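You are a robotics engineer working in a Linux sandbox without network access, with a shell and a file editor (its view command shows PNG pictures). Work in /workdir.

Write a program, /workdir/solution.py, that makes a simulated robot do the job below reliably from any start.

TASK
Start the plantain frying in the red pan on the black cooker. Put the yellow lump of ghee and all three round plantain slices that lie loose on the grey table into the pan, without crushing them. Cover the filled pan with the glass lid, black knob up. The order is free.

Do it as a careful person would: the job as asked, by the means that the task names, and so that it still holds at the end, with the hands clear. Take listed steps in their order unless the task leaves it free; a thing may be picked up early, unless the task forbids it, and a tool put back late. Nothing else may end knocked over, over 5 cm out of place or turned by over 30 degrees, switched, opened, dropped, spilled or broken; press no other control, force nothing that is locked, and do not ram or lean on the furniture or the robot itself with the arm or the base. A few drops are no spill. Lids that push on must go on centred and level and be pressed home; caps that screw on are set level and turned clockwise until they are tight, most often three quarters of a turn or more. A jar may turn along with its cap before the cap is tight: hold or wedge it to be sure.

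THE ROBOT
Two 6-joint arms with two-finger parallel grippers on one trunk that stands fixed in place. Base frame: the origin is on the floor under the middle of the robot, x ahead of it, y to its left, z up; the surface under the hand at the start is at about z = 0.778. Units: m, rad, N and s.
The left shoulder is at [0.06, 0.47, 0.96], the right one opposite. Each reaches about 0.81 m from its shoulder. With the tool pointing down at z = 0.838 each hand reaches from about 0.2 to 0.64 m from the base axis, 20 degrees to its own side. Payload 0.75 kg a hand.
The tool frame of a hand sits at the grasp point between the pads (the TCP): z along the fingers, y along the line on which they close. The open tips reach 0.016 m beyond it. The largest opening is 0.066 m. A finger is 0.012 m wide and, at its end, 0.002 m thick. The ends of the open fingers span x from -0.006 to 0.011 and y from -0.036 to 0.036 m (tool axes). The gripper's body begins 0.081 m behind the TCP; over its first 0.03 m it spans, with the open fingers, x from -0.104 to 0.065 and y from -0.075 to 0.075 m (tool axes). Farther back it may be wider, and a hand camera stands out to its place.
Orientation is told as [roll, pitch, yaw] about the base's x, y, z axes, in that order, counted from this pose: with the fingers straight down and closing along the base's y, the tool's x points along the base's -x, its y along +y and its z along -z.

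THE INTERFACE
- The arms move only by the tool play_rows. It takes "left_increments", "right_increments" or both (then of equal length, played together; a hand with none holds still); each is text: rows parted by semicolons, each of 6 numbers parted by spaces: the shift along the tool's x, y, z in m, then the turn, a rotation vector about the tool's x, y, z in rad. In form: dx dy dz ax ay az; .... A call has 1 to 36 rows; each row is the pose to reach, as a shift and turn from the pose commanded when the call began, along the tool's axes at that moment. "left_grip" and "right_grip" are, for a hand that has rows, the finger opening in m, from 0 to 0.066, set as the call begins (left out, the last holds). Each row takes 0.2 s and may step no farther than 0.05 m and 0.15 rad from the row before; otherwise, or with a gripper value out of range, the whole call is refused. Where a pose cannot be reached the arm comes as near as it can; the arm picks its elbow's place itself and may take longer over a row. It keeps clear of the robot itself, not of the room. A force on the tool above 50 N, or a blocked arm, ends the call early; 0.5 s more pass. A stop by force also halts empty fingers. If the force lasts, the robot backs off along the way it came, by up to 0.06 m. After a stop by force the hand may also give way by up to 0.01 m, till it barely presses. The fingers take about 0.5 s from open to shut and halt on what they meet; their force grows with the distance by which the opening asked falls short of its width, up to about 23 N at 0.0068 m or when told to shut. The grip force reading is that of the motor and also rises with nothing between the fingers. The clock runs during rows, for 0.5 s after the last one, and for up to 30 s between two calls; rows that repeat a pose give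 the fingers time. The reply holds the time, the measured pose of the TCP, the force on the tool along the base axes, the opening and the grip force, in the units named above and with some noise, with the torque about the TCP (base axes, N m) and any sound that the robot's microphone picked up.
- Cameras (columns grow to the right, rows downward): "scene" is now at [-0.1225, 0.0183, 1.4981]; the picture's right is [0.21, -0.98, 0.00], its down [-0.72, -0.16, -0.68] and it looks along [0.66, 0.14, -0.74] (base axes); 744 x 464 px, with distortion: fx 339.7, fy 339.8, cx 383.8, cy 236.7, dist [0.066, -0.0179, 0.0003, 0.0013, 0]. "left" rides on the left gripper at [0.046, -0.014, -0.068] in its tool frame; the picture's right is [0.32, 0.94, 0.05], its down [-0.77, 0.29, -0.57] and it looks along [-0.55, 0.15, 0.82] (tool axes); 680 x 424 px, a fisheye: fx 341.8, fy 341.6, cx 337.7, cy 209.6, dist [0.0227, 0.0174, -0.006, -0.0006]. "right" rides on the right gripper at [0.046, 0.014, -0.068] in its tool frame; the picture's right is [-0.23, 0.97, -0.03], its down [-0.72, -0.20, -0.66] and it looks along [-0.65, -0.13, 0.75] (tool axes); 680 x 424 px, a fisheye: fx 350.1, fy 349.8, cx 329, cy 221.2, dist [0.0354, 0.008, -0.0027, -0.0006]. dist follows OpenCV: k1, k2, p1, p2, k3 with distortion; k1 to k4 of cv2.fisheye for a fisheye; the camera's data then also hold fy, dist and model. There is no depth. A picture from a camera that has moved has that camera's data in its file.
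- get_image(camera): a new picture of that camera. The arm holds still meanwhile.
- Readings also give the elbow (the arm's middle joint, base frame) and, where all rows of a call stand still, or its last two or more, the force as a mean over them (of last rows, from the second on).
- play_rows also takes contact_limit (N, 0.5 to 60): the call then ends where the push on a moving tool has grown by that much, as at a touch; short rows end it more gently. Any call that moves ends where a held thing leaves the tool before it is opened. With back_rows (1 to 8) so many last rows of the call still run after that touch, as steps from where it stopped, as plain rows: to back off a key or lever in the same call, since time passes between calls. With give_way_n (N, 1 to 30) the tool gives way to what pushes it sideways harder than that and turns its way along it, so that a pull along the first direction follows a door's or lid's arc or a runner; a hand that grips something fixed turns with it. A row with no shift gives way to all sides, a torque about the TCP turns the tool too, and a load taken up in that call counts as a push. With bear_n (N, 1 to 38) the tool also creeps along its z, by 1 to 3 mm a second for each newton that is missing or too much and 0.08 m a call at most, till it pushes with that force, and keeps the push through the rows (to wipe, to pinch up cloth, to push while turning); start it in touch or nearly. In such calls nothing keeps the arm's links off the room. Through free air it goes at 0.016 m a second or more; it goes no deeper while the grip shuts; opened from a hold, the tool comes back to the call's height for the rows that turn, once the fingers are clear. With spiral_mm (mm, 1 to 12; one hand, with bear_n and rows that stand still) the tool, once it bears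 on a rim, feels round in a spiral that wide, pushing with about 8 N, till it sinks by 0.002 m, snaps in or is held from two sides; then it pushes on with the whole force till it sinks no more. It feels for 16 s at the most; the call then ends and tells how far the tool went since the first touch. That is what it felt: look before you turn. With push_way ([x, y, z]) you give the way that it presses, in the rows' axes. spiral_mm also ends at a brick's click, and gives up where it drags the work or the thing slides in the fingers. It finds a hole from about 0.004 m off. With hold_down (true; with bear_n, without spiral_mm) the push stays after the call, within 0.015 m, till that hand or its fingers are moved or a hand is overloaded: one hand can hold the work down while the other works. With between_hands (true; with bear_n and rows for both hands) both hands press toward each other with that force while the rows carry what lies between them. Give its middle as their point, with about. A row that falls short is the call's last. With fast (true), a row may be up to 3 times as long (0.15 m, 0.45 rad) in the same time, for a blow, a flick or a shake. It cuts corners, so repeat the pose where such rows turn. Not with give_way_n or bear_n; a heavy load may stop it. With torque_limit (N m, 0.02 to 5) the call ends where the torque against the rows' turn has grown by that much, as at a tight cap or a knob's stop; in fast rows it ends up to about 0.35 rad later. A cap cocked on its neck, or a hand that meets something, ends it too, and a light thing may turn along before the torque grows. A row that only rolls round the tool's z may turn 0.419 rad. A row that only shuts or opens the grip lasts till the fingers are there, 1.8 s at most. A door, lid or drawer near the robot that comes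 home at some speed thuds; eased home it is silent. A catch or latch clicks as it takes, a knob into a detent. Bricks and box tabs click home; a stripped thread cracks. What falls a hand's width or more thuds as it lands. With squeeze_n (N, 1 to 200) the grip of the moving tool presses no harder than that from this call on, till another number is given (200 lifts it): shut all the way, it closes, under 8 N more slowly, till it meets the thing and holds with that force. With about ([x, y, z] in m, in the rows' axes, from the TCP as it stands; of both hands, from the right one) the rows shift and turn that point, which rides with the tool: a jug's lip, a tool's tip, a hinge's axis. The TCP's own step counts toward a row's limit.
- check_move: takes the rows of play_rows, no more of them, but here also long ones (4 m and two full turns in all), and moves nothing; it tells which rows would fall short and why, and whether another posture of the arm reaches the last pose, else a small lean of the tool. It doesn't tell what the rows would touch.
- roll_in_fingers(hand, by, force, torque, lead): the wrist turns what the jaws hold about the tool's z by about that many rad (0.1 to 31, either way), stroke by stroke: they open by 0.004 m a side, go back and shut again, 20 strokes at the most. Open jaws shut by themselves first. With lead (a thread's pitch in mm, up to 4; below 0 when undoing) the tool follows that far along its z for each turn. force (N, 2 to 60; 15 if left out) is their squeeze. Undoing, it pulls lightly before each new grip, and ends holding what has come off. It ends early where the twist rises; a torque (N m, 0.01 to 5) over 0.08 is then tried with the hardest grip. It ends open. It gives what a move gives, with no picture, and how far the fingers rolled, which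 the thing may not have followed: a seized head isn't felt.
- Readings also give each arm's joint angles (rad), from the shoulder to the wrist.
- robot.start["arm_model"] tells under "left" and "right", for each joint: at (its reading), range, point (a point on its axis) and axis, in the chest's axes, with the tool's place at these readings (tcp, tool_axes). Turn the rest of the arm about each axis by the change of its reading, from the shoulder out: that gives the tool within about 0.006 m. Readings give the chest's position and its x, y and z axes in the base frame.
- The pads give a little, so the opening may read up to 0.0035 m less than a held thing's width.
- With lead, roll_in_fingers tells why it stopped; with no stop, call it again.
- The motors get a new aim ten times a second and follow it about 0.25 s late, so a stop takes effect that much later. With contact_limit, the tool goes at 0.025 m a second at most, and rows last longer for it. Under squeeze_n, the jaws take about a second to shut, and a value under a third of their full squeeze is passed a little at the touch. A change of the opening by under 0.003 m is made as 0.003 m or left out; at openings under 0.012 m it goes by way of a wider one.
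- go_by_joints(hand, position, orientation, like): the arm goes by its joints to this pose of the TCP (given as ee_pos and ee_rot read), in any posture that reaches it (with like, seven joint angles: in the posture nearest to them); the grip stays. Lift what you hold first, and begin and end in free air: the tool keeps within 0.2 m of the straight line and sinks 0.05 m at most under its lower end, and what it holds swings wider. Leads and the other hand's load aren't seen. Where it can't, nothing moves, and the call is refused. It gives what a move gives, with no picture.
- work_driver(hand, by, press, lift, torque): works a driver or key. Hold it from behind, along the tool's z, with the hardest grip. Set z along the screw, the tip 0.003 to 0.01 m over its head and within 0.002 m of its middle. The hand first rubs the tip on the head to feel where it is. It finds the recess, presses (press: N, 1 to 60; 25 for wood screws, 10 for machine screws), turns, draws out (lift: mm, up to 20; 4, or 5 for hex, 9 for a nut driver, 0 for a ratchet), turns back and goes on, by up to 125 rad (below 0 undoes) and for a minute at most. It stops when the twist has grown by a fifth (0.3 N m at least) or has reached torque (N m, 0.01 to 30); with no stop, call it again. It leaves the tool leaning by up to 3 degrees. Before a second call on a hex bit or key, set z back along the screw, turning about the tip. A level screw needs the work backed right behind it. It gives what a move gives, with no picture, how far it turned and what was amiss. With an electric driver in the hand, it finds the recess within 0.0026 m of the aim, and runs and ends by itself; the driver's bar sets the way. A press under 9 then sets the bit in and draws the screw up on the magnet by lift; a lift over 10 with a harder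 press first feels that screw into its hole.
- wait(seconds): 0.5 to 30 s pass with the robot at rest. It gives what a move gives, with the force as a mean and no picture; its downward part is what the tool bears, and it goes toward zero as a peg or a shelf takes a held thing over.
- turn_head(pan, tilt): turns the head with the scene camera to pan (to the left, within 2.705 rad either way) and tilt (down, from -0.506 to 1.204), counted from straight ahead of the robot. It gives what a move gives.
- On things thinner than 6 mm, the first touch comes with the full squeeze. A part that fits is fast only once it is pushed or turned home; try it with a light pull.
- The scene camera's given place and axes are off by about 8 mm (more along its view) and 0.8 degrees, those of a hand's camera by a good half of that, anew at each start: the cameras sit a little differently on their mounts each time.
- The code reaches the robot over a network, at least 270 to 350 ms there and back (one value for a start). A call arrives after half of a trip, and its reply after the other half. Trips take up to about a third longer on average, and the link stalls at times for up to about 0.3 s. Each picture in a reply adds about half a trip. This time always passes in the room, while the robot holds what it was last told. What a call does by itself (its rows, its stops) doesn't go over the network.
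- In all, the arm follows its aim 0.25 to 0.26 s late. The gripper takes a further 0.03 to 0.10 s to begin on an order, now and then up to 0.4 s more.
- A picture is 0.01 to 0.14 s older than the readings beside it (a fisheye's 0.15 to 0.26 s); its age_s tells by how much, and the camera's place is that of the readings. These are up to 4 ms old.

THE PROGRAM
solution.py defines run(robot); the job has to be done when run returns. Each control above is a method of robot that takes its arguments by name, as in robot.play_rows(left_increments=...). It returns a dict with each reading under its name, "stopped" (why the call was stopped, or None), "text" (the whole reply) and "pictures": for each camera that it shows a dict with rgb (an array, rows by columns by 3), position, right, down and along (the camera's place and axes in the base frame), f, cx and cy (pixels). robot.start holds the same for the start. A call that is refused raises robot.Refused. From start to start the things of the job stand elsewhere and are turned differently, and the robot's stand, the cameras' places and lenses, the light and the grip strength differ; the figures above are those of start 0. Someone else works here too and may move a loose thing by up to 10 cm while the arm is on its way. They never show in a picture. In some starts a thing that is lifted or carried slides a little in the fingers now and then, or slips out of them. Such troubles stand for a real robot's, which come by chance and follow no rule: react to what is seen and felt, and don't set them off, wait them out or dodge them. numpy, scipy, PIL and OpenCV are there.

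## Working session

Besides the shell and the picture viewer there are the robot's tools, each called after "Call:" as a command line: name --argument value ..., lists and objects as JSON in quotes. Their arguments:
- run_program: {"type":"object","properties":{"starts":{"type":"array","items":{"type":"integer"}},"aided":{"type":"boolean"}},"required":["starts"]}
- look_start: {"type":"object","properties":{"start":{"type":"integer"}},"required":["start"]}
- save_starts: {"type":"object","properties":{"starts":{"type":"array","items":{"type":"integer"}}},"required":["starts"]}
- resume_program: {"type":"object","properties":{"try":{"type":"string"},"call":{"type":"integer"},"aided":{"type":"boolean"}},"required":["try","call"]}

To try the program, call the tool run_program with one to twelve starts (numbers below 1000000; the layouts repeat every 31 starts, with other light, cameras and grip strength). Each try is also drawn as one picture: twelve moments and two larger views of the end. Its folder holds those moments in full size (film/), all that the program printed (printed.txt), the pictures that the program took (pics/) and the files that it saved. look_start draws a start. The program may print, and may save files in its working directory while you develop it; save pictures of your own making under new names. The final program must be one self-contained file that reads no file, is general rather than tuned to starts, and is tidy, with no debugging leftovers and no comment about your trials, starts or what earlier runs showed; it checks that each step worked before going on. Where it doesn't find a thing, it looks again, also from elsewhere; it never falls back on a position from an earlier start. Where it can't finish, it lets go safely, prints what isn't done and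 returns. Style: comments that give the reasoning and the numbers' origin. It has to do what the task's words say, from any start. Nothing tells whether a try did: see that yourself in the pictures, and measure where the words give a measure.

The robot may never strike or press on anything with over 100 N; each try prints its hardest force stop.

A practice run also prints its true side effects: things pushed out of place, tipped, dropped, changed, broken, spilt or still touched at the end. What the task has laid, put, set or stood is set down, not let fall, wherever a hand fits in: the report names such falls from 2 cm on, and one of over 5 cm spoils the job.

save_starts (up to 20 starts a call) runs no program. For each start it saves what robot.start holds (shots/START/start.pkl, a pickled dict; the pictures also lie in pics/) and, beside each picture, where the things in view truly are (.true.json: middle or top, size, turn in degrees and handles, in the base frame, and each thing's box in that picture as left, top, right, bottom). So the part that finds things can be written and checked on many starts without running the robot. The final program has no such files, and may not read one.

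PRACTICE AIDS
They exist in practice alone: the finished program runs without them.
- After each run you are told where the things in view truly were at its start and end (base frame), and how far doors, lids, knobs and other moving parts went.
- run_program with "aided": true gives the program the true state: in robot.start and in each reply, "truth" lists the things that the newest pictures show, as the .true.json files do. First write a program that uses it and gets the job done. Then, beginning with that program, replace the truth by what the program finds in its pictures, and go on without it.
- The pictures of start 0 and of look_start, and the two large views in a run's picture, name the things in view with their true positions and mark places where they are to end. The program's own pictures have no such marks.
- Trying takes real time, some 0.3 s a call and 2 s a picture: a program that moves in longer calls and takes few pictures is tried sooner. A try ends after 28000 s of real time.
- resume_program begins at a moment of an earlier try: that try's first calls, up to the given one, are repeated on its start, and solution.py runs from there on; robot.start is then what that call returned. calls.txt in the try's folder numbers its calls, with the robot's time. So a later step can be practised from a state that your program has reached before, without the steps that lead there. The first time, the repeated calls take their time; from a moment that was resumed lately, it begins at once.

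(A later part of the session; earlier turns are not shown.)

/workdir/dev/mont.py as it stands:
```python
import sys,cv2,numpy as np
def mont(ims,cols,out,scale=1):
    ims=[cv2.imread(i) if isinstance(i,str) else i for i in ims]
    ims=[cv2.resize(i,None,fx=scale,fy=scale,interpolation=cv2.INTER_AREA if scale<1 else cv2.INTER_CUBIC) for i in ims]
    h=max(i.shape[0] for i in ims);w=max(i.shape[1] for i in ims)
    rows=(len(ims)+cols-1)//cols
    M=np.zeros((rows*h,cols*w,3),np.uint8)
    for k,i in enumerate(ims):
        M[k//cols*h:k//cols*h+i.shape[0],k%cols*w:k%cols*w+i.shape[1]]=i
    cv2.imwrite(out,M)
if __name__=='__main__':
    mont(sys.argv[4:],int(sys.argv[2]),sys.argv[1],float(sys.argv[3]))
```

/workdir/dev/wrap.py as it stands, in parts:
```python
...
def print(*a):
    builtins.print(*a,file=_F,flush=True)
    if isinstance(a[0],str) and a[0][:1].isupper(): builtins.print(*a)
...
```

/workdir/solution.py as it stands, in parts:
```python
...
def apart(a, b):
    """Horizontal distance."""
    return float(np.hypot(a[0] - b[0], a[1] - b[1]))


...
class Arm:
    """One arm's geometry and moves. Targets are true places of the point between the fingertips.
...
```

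Call:
run_program --starts '[99777,115852,536866,482382,42290,609676,300483,211881,407020,495573,991611,488393]'

```text
start 99777: the program ran to its end; ended at 332 s after 230 calls; force stops 0; side effects: none; picture: runs/039_start99777/film.png
truly, at the start (base frame, m): ghee lump middle [0.801, -0.107, 0.787]; red kadai pan middle [0.57, 0.015, 0.884], turned -120.0 degrees; plantain slice middle [0.808, -0.186, 0.783]; plantain slice middle [0.792, -0.259, 0.785]; plantain slice middle [0.861, -0.14, 0.783]; glass pan lid middle [0.484, 0.447, 0.809], turned -80.0 degrees; lock key middle [0.478, -0.131, 0.837], slid to -0.0 (shut 0.0, open 0.001); timer key middle [0.503, -0.128, 0.837], slid to -0.0 (shut 0.0, open 0.001); down key middle [0.526, -0.127, 0.837], slid to -0.0 (shut 0.0, open 0.001); induction cooker middle [0.566, 0.033, 0.808], turned 5.0 degrees
truly, at the end (base frame, m): ghee lump middle [0.801, -0.107, 0.787]; red kadai pan middle [0.57, 0.015, 0.884], turned -120.0 degrees; plantain slice middle [0.808, -0.186, 0.783]; plantain slice middle [0.602, 0.037, 0.849]; plantain slice middle [0.861, -0.14, 0.783]; glass pan lid middle [0.484, 0.447, 0.809], turned -80.0 degrees
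truly, parts that move: lock key slides from 0 (shut) to 1 (open) mm: -0 at the start, -0 to -0 on the way, -0 at the end; timer key slides from 0 (shut) to 1 (open) mm: -0 at the start, -0 to -0 on the way, -0 at the end; down key slides from 0 (shut) to 1 (open) mm: -0 at the start, -0 to -0 on the way, -0 at the end; up key slides from 0 (shut) to 1 (open) mm: -0 at the start, -0 to -0 on the way, -0 at the end; menu key slides from 0 (shut) to 1 (open) mm: -0 at the start, -0 to -0 on the way, -0 at the end; power key slides from 0 (shut) to 1 (open) mm: -0 at the start, -0 to -0 on the way, -0 at the end
Looking again: [ 0.84 -0.16  0.79] is out of the right arm's reach.
Looking again: [ 0.84 -0.16  0.79] is out of the right arm's reach.
Looking again: [ 0.84 -0.16  0.8 ] is out of the right arm's reach.
Looking again: [ 0.84 -0.16  0.8 ] is out of the right arm's reach.
Not done: 3 of the 4 pieces were not seen in the pan.
Not done: the pan is not covered.

start 115852: the program ran to its end; ended at 314 s after 197 calls; force stops 0; side effects: none; picture: runs/039_start115852/film.png
truly, at the start (base frame, m): ghee lump middle [0.638, -0.208, 0.78]; red kadai pan middle [0.403, -0.011, 0.877], turned -14.0 degrees; plantain slice middle [0.638, -0.288, 0.776]; plantain slice middle [0.616, -0.359, 0.778]; plantain slice middle [0.695, -0.246, 0.776]; glass pan lid middle [0.485, 0.448, 0.802], turned -159.0 degrees; lock key middle [0.314, -0.204, 0.83], slid to -0.0 (shut 0.0, open 0.001); timer key middle [0.339, -0.204, 0.83], slid to -0.0 (shut 0.0, open 0.001); down key middle [0.362, -0.204, 0.83], slid to -0.0 (shut 0.0, open 0.001); induction cooker middle [0.415, -0.048, 0.801], turned 0.0 degrees; up key middle [0.476, -0.204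, 0.83], slid to -0.0 (shut 0.0, open 0.001); menu key middle [0.5, -0.204, 0.83], slid to -0.0 (shut 0.0, open 0.001)
truly, at the end (base frame, m): red kadai pan middle [0.403, -0.011, 0.877], turned -14.0 degrees; glass pan lid middle [0.405, -0.011, 0.923], turned 104.0 degrees; socket switch middle [0.394, 0.767, 0.961], turned to 8.0 degrees (shut -8.0, open 8.0); induction cooker plug middle [0.468, 0.765, 0.961], turned 0.0 degrees; induction cooker cord middle [0.48, 0.411, 0.797]
truly, parts that move: lock key slides from 0 (shut) to 1 (open) mm: -0 at the start, -0 to -0 on the way, -0 at the end; timer key slides from 0 (shut) to 1 (open) mm: -0 at the start, -0 to -0 on the way, -0 at the end; down key slides from 0 (shut) to 1 (open) mm: -0 at the start, -0 to -0 on the way, -0 at the end; up key slides from 0 (shut) to 1 (open) mm: -0 at the start, -0 to -0 on the way, -0 at the end; menu key slides from 0 (shut) to 1 (open) mm: -0 at the start, -0 to -0 on the way, -0 at the end; socket switch turns from -8 (shut) to 8 (open) degrees: 8 at the start, 8 to 8 on the way, 8 at the end; power key slides from 0 (shut) to 1 (open) mm: -0 at the start, -0 to -0 on the way, -0 at the end; kitchen scale tare button slides from 0 (shut) to 2 (open) mm: -0 at the start, -0 to -0 on the way, -0 at the end

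start 536866: the program ran to its end; ended at 296 s after 190 calls; force stops 0; side effects: none; picture: runs/039_start536866/film.png
truly, at the start (base frame, m): ghee lump middle [0.672, -0.143, 0.785]; red kadai pan middle [0.427, 0.002, 0.882], turned -101.0 degrees; plantain slice middle [0.663, -0.222, 0.781]; plantain slice middle [0.633, -0.29, 0.783]; plantain slice middle [0.725, -0.187, 0.782]; glass pan lid middle [0.479, 0.532, 0.807], turned -160.0 degrees; lock key middle [0.351, -0.102, 0.836], slid to -0.0 (shut 0.0, open 0.001); timer key middle [0.376, -0.105, 0.836], slid to -0.0 (shut 0.0, open 0.001); induction cooker middle [0.469, 0.041, 0.806], turned -7.0 degrees
truly, at the end (base frame, m): red kadai pan middle [0.427, 0.002, 0.882], turned -101.0 degrees; glass pan lid middle [0.427, 0.0, 0.929], turned 98.0 degrees
truly, parts that move: lock key slides from 0 (shut) to 1 (open) mm: -0 at the start, -0 to -0 on the way, -0 at the end; timer key slides from 0 (shut) to 1 (open) mm: -0 at the start, -0 to -0 on the way, -0 at the end; down key slides from 0 (shut) to 1 (open) mm: -0 at the start, -0 to -0 on the way, -0 at the end; up key slides from 0 (shut) to 1 (open) mm: -0 at the start, -0 to -0 on the way, -0 at the end; menu key slides from 0 (shut) to 1 (open) mm: -0 at the start, -0 to -0 on the way, -0 at the end; power key slides from 0 (shut) to 1 (open) mm: -0 at the start, -0 to -0 on the way, -0 at the end; socket switch turns from -8 (shut) to 8 (open) degrees: 8 at the start, 8 to 8 on the way, 8 at the end

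start 482382: the program ran to its end; ended at 309 s after 199 calls; force stops 0; side effects: none; picture: runs/039_start482382/film.png
truly, at the start (base frame, m): ghee lump middle [0.674, -0.278, 0.787]; red kadai pan middle [0.484, -0.02, 0.884], turned 164.0 degrees; plantain slice middle [0.668, -0.357, 0.784]; plantain slice middle [0.639, -0.426, 0.785]; plantain slice middle [0.728, -0.321, 0.784]; glass pan lid middle [0.568, 0.393, 0.809], turned -158.0 degrees; lock key middle [0.352, -0.245, 0.838], slid to -0.0 (shut 0.0, open 0.001); timer key middle [0.377, -0.247, 0.838], slid to -0.0 (shut 0.0, open 0.001); down key middle [0.4, -0.249, 0.838], slid to -0.0 (shut 0.0, open 0.001); induction cooker middle [0.467, -0.099, 0.808], turned -5.0 degrees; up key middle [0.513, -0.259, 0.838], slid to -0.0 (shut 0.0, open 0.001); menu key middle [0.537, -0.262, 0.838], slid to -0.0 (shut 0.0, open 0.001); power key middle [0.563, -0.264, 0.838], slid to -0.0 (shut 0.0, open 0.001)
truly, at the end (base frame, m): red kadai pan middle [0.484, -0.019, 0.884], turned 164.0 degrees; glass pan lid middle [0.484, -0.018, 0.934], turned 109.0 degrees; socket switch middle [0.519, 0.715, 0.968], turned to 8.0 degrees (shut -8.0, open 8.0); lock key middle [0.352, -0.245, 0.838], slid to -0.0 (shut 0.0, open 0.001); timer key middle [0.377, -0.247, 0.838], slid to -0.0 (shut 0.0, open 0.001); down key middle [0.4, -0.249, 0.838], slid to -0.0 (shut 0.0, open 0.001)
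truly, parts that move: lock key slides from 0 (shut) to 1 (open) mm: -0 at the start, -0 to -0 on the way, -0 at the end; timer key slides from 0 (shut) to 1 (open) mm: -0 at the start, -0 to -0 on the way, -0 at the end; down key slides from 0 (shut) to 1 (open) mm: -0 at the start, -0 to -0 on the way, -0 at the end; up key slides from 0 (shut) to 1 (open) mm: -0 at the start, -0 to -0 on the way, -0 at the end; menu key slides from 0 (shut) to 1 (open) mm: -0 at the start, -0 to -0 on the way, -0 at the end; power key slides from 0 (shut) to 1 (open) mm: -0 at the start, -0 to -0 on the way, -0 at the end; socket switch turns from -8 (shut) to 8 (open) degrees: 8 at the start, 8 to 8 on the way, 8 at the end
Looking again: the right arm halted: stopped in row 3 (right hand): the held thing left the tool; the commanded pose is now the measured one.

start 42290: the program ran to its end; ended at 305 s after 197 calls; force stops 0; side effects: none; picture: runs/039_start42290/film.png
truly, at the start (base frame, m): ghee lump middle [0.684, -0.192, 0.786]; red kadai pan middle [0.468, -0.017, 0.883], turned 30.0 degrees; plantain slice middle [0.68, -0.272, 0.782]; plantain slice middle [0.654, -0.341, 0.784]; plantain slice middle [0.739, -0.234, 0.782]; glass pan lid middle [0.57, 0.426, 0.808], turned 30.0 degrees; lock key middle [0.361, -0.169, 0.836], slid to -0.0 (shut 0.0, open 0.001); timer key middle [0.386, -0.171, 0.836], slid to -0.0 (shut 0.0, open 0.001); down key middle [0.409, -0.172, 0.836], slid to -0.0 (shut 0.0, open 0.001); up key middle [0.523, -0.179, 0.836], slid to -0.0 (shut 0.0, open 0.001); menu key middle [0.547, -0.18, 0.836], slid to -0.0 (shut 0.0, open 0.001); induction cooker middle [0.471, -0.02, 0.807], turned -3.0 degrees
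truly, at the end (base frame, m): red kadai pan middle [0.468, -0.017, 0.883], turned 30.0 degrees; glass pan lid middle [0.47, -0.017, 0.929], turned -68.0 degrees
truly, parts that move: lock key slides from 0 (shut) to 1 (open) mm: -0 at the start, -0 to -0 on the way, -0 at the end; timer key slides from 0 (shut) to 1 (open) mm: -0 at the start, -0 to -0 on the way, -0 at the end; down key slides from 0 (shut) to 1 (open) mm: -0 at the start, -0 to -0 on the way, -0 at the end; up key slides from 0 (shut) to 1 (open) mm: -0 at the start, -0 to -0 on the way, -0 at the end; menu key slides from 0 (shut) to 1 (open) mm: -0 at the start, -0 to -0 on the way, -0 at the end; power key slides from 0 (shut) to 1 (open) mm: -0 at the start, -0 to -0 on the way, -0 at the end; socket switch turns from -8 (shut) to 8 (open) degrees: 8 at the start, 8 to 8 on the way, 8 at the end; kitchen scale tare button slides from 0 (shut) to 2 (open) mm: -0 at the start, -0 to -0 on the way, -0 at the end
Looking again: the right arm halted: stopped in row 2 (right hand): the held thing left the tool; the commanded pose is now the measured one.

start 609676: the program ran to its end; ended at 321 s after 206 calls; force stops 0; side effects: none; picture: runs/039_start609676/film.png
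truly, at the start (base frame, m): ghee lump middle [0.661, -0.214, 0.798]; red kadai pan middle [0.409, -0.021, 0.895], turned 2.0 degrees; plantain slice middle [0.666, -0.294, 0.794]; plantain slice middle [0.647, -0.366, 0.796]; plantain slice middle [0.72, -0.249, 0.794]; glass pan lid middle [0.447, 0.401, 0.82], turned 109.0 degrees; lock key middle [0.337, -0.228, 0.848], slid to -0.0 (shut 0.0, open 0.001); timer key middle [0.362, -0.227, 0.848], slid to -0.0 (shut 0.0, open 0.001); down key middle [0.385, -0.226, 0.848], slid to -0.0 (shut 0.0, open 0.001); up key middle [0.499, -0.219, 0.848], slid to -0.0 (shut 0.0, open 0.001); induction cooker middle [0.429, -0.067, 0.819], turned 3.0 degrees; menu key middle [0.523, -0.218, 0.848], slid to -0.0 (shut 0.0, open 0.001)
truly, at the end (base frame, m): red kadai pan middle [0.409, -0.021, 0.895], turned 2.0 degrees; glass pan lid middle [0.409, -0.021, 0.941], turned 17.0 degrees; socket switch middle [0.364, 0.746, 0.979], turned to 8.0 degrees (shut -8.0, open 8.0); induction cooker plug middle [0.438, 0.748, 0.979], turned 3.0 degrees; induction cooker cord middle [0.456, 0.395, 0.812]; lock key middle [0.337, -0.228, 0.848], slid to -0.0 (shut 0.0, open 0.001); timer key middle [0.362, -0.227, 0.848], slid to -0.0 (shut 0.0, open 0.001); down key middle [0.385, -0.226, 0.848], slid to -0.0 (shut 0.0, open 0.001)
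truly, parts that move: lock key slides from 0 (shut) to 1 (open) mm: -0 at the start, -0 to -0 on the way, -0 at the end; timer key slides from 0 (shut) to 1 (open) mm: -0 at the start, -0 to -0 on the way, -0 at the end; down key slides from 0 (shut) to 1 (open) mm: -0 at the start, -0 to -0 on the way, -0 at the end; up key slides from 0 (shut) to 1 (open) mm: -0 at the start, -0 to -0 on the way, -0 at the end; menu key slides from 0 (shut) to 1 (open) mm: -0 at the start, -0 to -0 on the way, -0 at the end; socket switch turns from -8 (shut) to 8 (open) degrees: 8 at the start, 8 to 8 on the way, 8 at the end; power key slides from 0 (shut) to 1 (open) mm: -0 at the start, -0 to -0 on the way, -0 at the end; kitchen scale tare button slides from 0 (shut) to 2 (open) mm: -0 at the start, -0 to -0 on the way, -0 at the end
Looking again: the right arm halted: stopped in row 1 (right hand): the held thing left the tool; the commanded pose is now the measured one.

start 300483: the program ran to its end; ended at 298 s after 197 calls; force stops 0; side effects: none; picture: runs/039_start300483/film.png
truly, at the start (base frame, m): ghee lump middle [0.621, -0.208, 0.786]; red kadai pan middle [0.397, 0.009, 0.883], turned -179.0 degrees; plantain slice middle [0.618, -0.288, 0.783]; plantain slice middle [0.593, -0.358, 0.784]; plantain slice middle [0.676, -0.249, 0.783]; glass pan lid middle [0.409, 0.425, 0.808], turned -154.0 degrees; lock key middle [0.298, -0.19, 0.837], slid to -0.0 (shut 0.0, open 0.001); timer key middle [0.323, -0.192, 0.837], slid to -0.0 (shut 0.0, open 0.001); down key middle [0.346, -0.193, 0.837], slid to -0.0 (shut 0.0, open 0.001); induction cooker middle [0.405, -0.039, 0.808], turned -2.0 degrees; up key middle [0.46, -0.198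, 0.837], slid to -0.0 (shut 0.0, open 0.001); menu key middle [0.484, -0.199, 0.837], slid to -0.0 (shut 0.0, open 0.001); power key middle [0.51, -0.2, 0.837], slid to -0.0 (shut 0.0, open 0.001)
truly, at the end (base frame, m): red kadai pan middle [0.397, 0.009, 0.883], turned -179.0 degrees; glass pan lid middle [0.399, 0.009, 0.93], turned 119.0 degrees; induction cooker cord middle [0.434, 0.419, 0.804]; socket switch middle [0.42, 0.776, 0.968], turned to 8.0 degrees (shut -8.0, open 8.0); induction cooker plug middle [0.494, 0.771, 0.968], turned -2.0 degrees; down key middle [0.346, -0.193, 0.837], slid to -0.0 (shut 0.0, open 0.001); timer key middle [0.323, -0.192, 0.837], slid to -0.0 (shut 0.0, open 0.001); lock key middle [0.298, -0.19, 0.837], slid to -0.0 (shut 0.0, open 0.001)
truly, parts that move: lock key slides from 0 (shut) to 1 (open) mm: -0 at the start, -0 to -0 on the way, -0 at the end; timer key slides from 0 (shut) to 1 (open) mm: -0 at the start, -0 to -0 on the way, -0 at the end; down key slides from 0 (shut) to 1 (open) mm: -0 at the start, -0 to -0 on the way, -0 at the end; up key slides from 0 (shut) to 1 (open) mm: -0 at the start, -0 to -0 on the way, -0 at the end; menu key slides from 0 (shut) to 1 (open) mm: -0 at the start, -0 to -0 on the way, -0 at the end; power key slides from 0 (shut) to 1 (open) mm: -0 at the start, -0 to -0 on the way, -0 at the end; socket switch turns from -8 (shut) to 8 (open) degrees: 8 at the start, 8 to 8 on the way, 8 at the end; kitchen scale tare button slides from 0 (shut) to 2 (open) mm: -0 at the start, -0 to -0 on the way, -0 at the end

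start 211881: the program ran to its end; ended at 351 s after 205 calls; force stops 0; side effects: none; picture: runs/039_start211881/film.png
truly, at the start (base frame, m): ghee lump middle [0.65, -0.259, 0.786]; red kadai pan middle [0.444, -0.096, 0.883], turned 146.0 degrees; plantain slice middle [0.646, -0.338, 0.783]; plantain slice middle [0.621, -0.408, 0.784]; plantain slice middle [0.705, -0.299, 0.783]; glass pan lid middle [0.392, 0.36, 0.808], turned -175.0 degrees; lock key middle [0.326, -0.239, 0.837], slid to -0.0 (shut 0.0, open 0.001); timer key middle [0.351, -0.241, 0.837], slid to -0.0 (shut 0.0, open 0.001); down key middle [0.374, -0.242, 0.837], slid to -0.0 (shut 0.0, open 0.001); up key middle [0.488, -0.247, 0.837], slid to -0.0 (shut 0.0, open 0.001); induction cooker middle [0.435, -0.089, 0.808], turned -3.0 degrees; menu key middle [0.512, -0.248, 0.837], slid to -0.0 (shut 0.0, open 0.001)
truly, at the end (base frame, m): red kadai pan middle [0.444, -0.096, 0.883], turned 147.0 degrees; glass pan lid middle [0.445, -0.097, 0.93], turned 88.0 degrees; socket switch middle [0.452, 0.727, 0.968], turned to 8.0 degrees (shut -8.0, open 8.0); induction cooker plug middle [0.526, 0.722, 0.968], turned -3.0 degrees; induction cooker cord middle [0.44, 0.369, 0.802]; lock key middle [0.326, -0.239, 0.837], slid to -0.0 (shut 0.0, open 0.001); timer key middle [0.351, -0.241, 0.837], slid to -0.0 (shut 0.0, open 0.001); down key middle [0.374, -0.242, 0.837], slid to -0.0 (shut 0.0, open 0.001)
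truly, parts that move: lock key slides from 0 (shut) to 1 (open) mm: -0 at the start, -0 to -0 on the way, -0 at the end; timer key slides from 0 (shut) to 1 (open) mm: -0 at the start, -0 to -0 on the way, -0 at the end; down key slides from 0 (shut) to 1 (open) mm: -0 at the start, -0 to -0 on the way, -0 at the end; up key slides from 0 (shut) to 1 (open) mm: -0 at the start, -0 to -0 on the way, -0 at the end; menu key slides from 0 (shut) to 1 (open) mm: -0 at the start, -0 to -0 on the way, -0 at the end; socket switch turns from -8 (shut) to 8 (open) degrees: 8 at the start, 8 to 8 on the way, 8 at the end; power key slides from 0 (shut) to 1 (open) mm: -0 at the start, -0 to -0 on the way, -0 at the end

start 407020: the program ran to its end; ended at 309 s after 200 calls; force stops 0; side effects: none; picture: runs/039_start407020/film.png
truly, at the start (base frame, m): ghee lump middle [0.688, -0.156, 0.791]; red kadai pan middle [0.507, 0.004, 0.888], turned 167.0 degrees; plantain slice middle [0.68, -0.235, 0.787]; plantain slice middle [0.65, -0.303, 0.789]; plantain slice middle [0.741, -0.2, 0.787]; glass pan lid middle [0.527, 0.448, 0.813], turned 163.0 degrees; lock key middle [0.366, -0.118, 0.841], slid to -0.0 (shut 0.0, open 0.001); timer key middle [0.391, -0.12, 0.841], slid to -0.0 (shut 0.0, open 0.001); down key middle [0.414, -0.123, 0.841], slid to -0.0 (shut 0.0, open 0.001); induction cooker middle [0.483, 0.026, 0.812], turned -6.0 degrees
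truly, at the end (base frame, m): red kadai pan middle [0.507, 0.004, 0.888], turned 167.0 degrees; glass pan lid middle [0.508, 0.003, 0.934], turned 68.0 degrees
truly, parts that move: lock key slides from 0 (shut) to 1 (open) mm: -0 at the start, -0 to -0 on the way, -0 at the end; timer key slides from 0 (shut) to 1 (open) mm: -0 at the start, -0 to -0 on the way, -0 at the end; down key slides from 0 (shut) to 1 (open) mm: -0 at the start, -0 to -0 on the way, -0 at the end; up key slides from 0 (shut) to 1 (open) mm: -0 at the start, -0 to -0 on the way, -0 at the end; menu key slides from 0 (shut) to 1 (open) mm: -0 at the start, -0 to -0 on the way, -0 at the end; power key slides from 0 (shut) to 1 (open) mm: -0 at the start, -0 to -0 on the way, -0 at the end; socket switch turns from -8 (shut) to 8 (open) degrees: 8 at the start, 8 to 8 on the way, 8 at the end
Looking again: the right arm halted: stopped in row 1 (right hand): the held thing left the tool; the commanded pose is now the measured one.

start 495573: the program ran to its end; ended at 304 s after 199 calls; force stops 0; side effects: none; picture: runs/039_start495573/film.png
truly, at the start (base frame, m): ghee lump middle [0.616, -0.198, 0.783]; red kadai pan middle [0.419, -0.061, 0.88], turned -124.0 degrees; plantain slice middle [0.611, -0.278, 0.78]; plantain slice middle [0.583, -0.347, 0.781]; plantain slice middle [0.67, -0.24, 0.78]; glass pan lid middle [0.418, 0.404, 0.805], turned -139.0 degrees; lock key middle [0.293, -0.171, 0.834], slid to -0.0 (shut 0.0, open 0.001); timer key middle [0.318, -0.173, 0.834], slid to -0.0 (shut 0.0, open 0.001); down key middle [0.341, -0.174, 0.834], slid to -0.0 (shut 0.0, open 0.001); induction cooker middle [0.405, -0.023, 0.805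], turned -4.0 degrees; menu key middle [0.479, -0.184, 0.834], slid to -0.0 (shut 0.0, open 0.001)
truly, at the end (base frame, m): red kadai pan middle [0.419, -0.061, 0.88], turned -124.0 degrees; glass pan lid middle [0.42, -0.062, 0.927], turned 118.0 degrees; induction cooker cord middle [0.457, 0.435, 0.801]; socket switch middle [0.443, 0.792, 0.965], turned to 8.0 degrees (shut -8.0, open 8.0)
truly, parts that move: lock key slides from 0 (shut) to 1 (open) mm: -0 at the start, -0 to -0 on the way, -0 at the end; timer key slides from 0 (shut) to 1 (open) mm: -0 at the start, -0 to -0 on the way, -0 at the end; down key slides from 0 (shut) to 1 (open) mm: -0 at the start, -0 to -0 on the way, -0 at the end; menu key slides from 0 (shut) to 1 (open) mm: -0 at the start, -0 to -0 on the way, -0 at the end; socket switch turns from -8 (shut) to 8 (open) degrees: 8 at the start, 8 to 8 on the way, 8 at the end; up key slides from 0 (shut) to 1 (open) mm: -0 at the start, -0 to -0 on the way, -0 at the end; power key slides from 0 (shut) to 1 (open) mm: -0 at the start, -0 to -0 on the way, -0 at the end; kitchen scale tare button slides from 0 (shut) to 2 (open) mm: -0 at the start, -0 to -0 on the way, -0 at the end

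start 991611: the program ran to its end; ended at 474 s after 302 calls; force stops 0; side effects: none; picture: runs/039_start991611/film.png
truly, at the start (base frame, m): ghee lump middle [0.713, -0.159, 0.789]; red kadai pan middle [0.49, -0.024, 0.886], turned -107.0 degrees; plantain slice middle [0.72, -0.239, 0.785]; plantain slice middle [0.703, -0.311, 0.787]; plantain slice middle [0.773, -0.193, 0.786]; glass pan lid middle [0.488, 0.45, 0.811], turned -54.0 degrees; lock key middle [0.39, -0.182, 0.839], slid to -0.0 (shut 0.0, open 0.001); timer key middle [0.415, -0.18, 0.839], slid to -0.0 (shut 0.0, open 0.001); down key middle [0.437, -0.178, 0.839], slid to -0.0 (shut 0.0, open 0.001); up key middle [0.551, -0.169, 0.839], slid to -0.0 (shut 0.0, open 0.001); induction cooker middle [0.477, -0.019, 0.81], turned 5.0 degrees
truly, at the end (base frame, m): red kadai pan middle [0.497, -0.019, 0.886], turned -104.0 degrees; glass pan lid middle [0.498, -0.019, 0.933], turned -158.0 degrees; socket switch middle [0.389, 0.792, 0.97], turned to 8.0 degrees (shut -8.0, open 8.0); induction cooker cord middle [0.494, 0.441, 0.805]; induction cooker plug middle [0.463, 0.796, 0.97], turned 5.0 degrees
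truly, parts that move: lock key slides from 0 (shut) to 1 (open) mm: -0 at the start, -0 to -0 on the way, -0 at the end; timer key slides from 0 (shut) to 1 (open) mm: -0 at the start, -0 to -0 on the way, -0 at the end; down key slides from 0 (shut) to 1 (open) mm: -0 at the start, -0 to -0 on the way, -0 at the end; up key slides from 0 (shut) to 1 (open) mm: -0 at the start, -0 to -0 on the way, -0 at the end; socket switch turns from -8 (shut) to 8 (open) degrees: 8 at the start, 8 to 8 on the way, 8 at the end; menu key slides from 0 (shut) to 1 (open) mm: -0 at the start, -0 to -0 on the way, -0 at the end; power key slides from 0 (shut) to 1 (open) mm: -0 at the start, -0 to -0 on the way, -0 at the end; kitchen scale tare button slides from 0 (shut) to 2 (open) mm: -0 at the start, -0 to -0 on the way, -0 at the end
Looking again: the left arm halted: stopped in row 7 (left hand): the held thing left the tool; the commanded pose is now the measured one.

start 488393: the program ran to its end; ended at 365 s after 246 calls; force stops 0; side effects: none; picture: runs/039_start488393/film.png
truly, at the start (base frame, m): ghee lump middle [0.801, -0.107, 0.787]; red kadai pan middle [0.57, 0.015, 0.884], turned -120.0 degrees; plantain slice middle [0.809, -0.186, 0.783]; plantain slice middle [0.792, -0.259, 0.785]; plantain slice middle [0.861, -0.14, 0.783]; glass pan lid middle [0.484, 0.447, 0.809], turned -80.0 degrees; lock key middle [0.478, -0.13, 0.837], slid to -0.0 (shut 0.0, open 0.001); timer key middle [0.503, -0.128, 0.837], slid to -0.0 (shut 0.0, open 0.001); induction cooker middle [0.566, 0.033, 0.808], turned 5.0 degrees
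truly, at the end (base frame, m): ghee lump middle [0.801, -0.107, 0.787]; red kadai pan middle [0.57, 0.015, 0.884], turned -120.0 degrees; plantain slice middle [0.809, -0.186, 0.783]; plantain slice middle [0.603, 0.034, 0.849]; plantain slice middle [0.861, -0.14, 0.783]; glass pan lid middle [0.484, 0.447, 0.809], turned -80.0 degrees
truly, parts that move: lock key slides from 0 (shut) to 1 (open) mm: -0 at the start, -0 to -0 on the way, -0 at the end; timer key slides from 0 (shut) to 1 (open) mm: -0 at the start, -0 to -0 on the way, -0 at the end; up key slides from 0 (shut) to 1 (open) mm: -0 at the start, -0 to -0 on the way, -0 at the end; menu key slides from 0 (shut) to 1 (open) mm: -0 at the start, -0 to -0 on the way, -0 at the end; power key slides from 0 (shut) to 1 (open) mm: -0 at the start, -0 to -0 on the way, -0 at the end; down key slides from 0 (shut) to 1 (open) mm: -0 at the start, -0 to -0 on the way, -0 at the end
Looking again: [ 0.84 -0.16  0.8 ] is out of the right arm's reach.
Looking again: [ 0.84 -0.16  0.8 ] is out of the right arm's reach.
Looking again: [ 0.84 -0.16  0.8 ] is out of the right arm's reach.
Looking again: [ 0.84 -0.17  0.8 ] is out of the right arm's reach.
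Not done: 3 of the 4 pieces were not seen in the pan.
Not done: the pan is not covered.
```

```bash
cd /workdir && cp -r src dev/src_039
cat > dev/ends.py <<'E'
import sys,glob,json,numpy as np,cv2
sys.path.insert(0,'/workdir/dev')
from mont import mont
ims=[]
for d in sorted(glob.glob('/workdir/runs/%s_start*'%sys.argv[1])):
    im=cv2.imread(sorted(glob.glob(d+'/pics/*right.png'))[-1])[0:260,190:490].copy();cv2.putText(im,d.split('start')[-1],(3,20),0,.7,(255,0,0),2);ims.append(im)
mont(ims,6,'/workdir/dev/m1.png',.85)
E
python dev/ends.py 039
```

```text
(no output)
```

View /workdir/dev/m1.png

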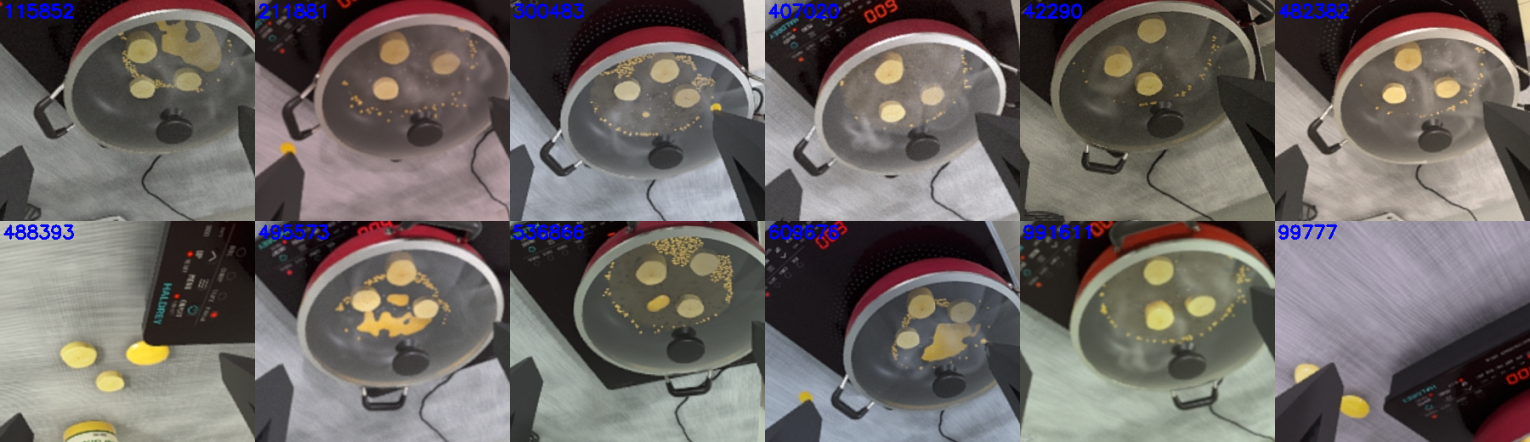

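```bash
cd /workdir && python - <<'E'
import pickle,sys,json,numpy as np
import solution as S
s=pickle.load(open('shots/19/start.pkl','rb'))
class J: reading=s
a=S.Arm(J,'right');hand=np.linalg.norm(S.TIP+[0,.033,0]-a.wrist);z=.79
print('links',round(a.upper,3),round(a.fore,3),round(hand,3),'shoulder',a.shoulder.round(3))
print('fingertip reach at food height, no joint limit: %.3f'%np.sqrt((a.upper+a.fore+hand)**2-(a.shoulder[2]-z)**2))
e=a.upper*np.array([np.cos(a.least_rise),np.sin(a.least_rise)])
print('with shoulder stop: %.3f'%(e[0]+np.sqrt((a.fore+hand)**2-(a.shoulder[2]+e[1]-z)**2)))
for n,p in (('ghee',[.801,-.107]),('mid',[.808,-.186]),('near',[.792,-.259]),('far',[.861,-.14])): print(n,'%.3f'%S.apart(p,a.shoulder))
done={x%31 for x in [585560,328301,830836,157187,544745,170138,554199,14430,26940,895038,977084,623844,99777,115852,536866,482382,42290,609676,300483,211881,407020,495573,991611,488393]}
print('layouts not yet run unaided',sorted(set(range(31))-done))
E
python dev/ends.py 031
```

```text
links 0.306 0.3 0.218 shoulder [ 0.06 -0.47  0.96]
fingertip reach at food height, no joint limit: 0.807
with shoulder stop: 0.773
ghee 0.825
mid 0.800
near 0.762
far 0.866
layouts not yet run unaided [2, 3, 4, 9, 16, 18, 20, 23, 24, 25, 28, 29]
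```

View /workdir/dev/m1.png

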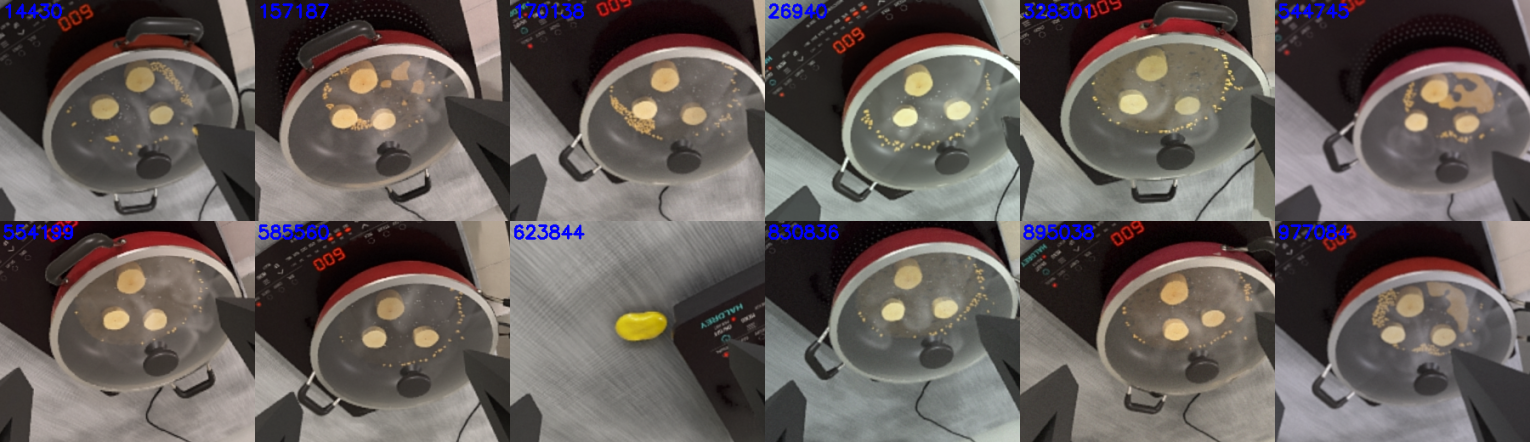

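```bash
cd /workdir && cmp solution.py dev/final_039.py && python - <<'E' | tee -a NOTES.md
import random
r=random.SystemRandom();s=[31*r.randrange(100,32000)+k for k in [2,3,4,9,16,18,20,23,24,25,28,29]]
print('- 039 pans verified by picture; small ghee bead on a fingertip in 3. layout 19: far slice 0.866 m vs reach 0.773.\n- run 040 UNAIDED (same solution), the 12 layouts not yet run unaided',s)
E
```

```text
- 039 pans verified by picture; small ghee bead on a fingertip in 3. layout 19: far slice 0.866 m vs reach 0.773.
- run 040 UNAIDED (same solution), the 12 layouts not yet run unaided [692697, 330773, 727481, 142857, 972765, 920377, 328930, 75849, 275738, 382658, 698396, 654563]
```

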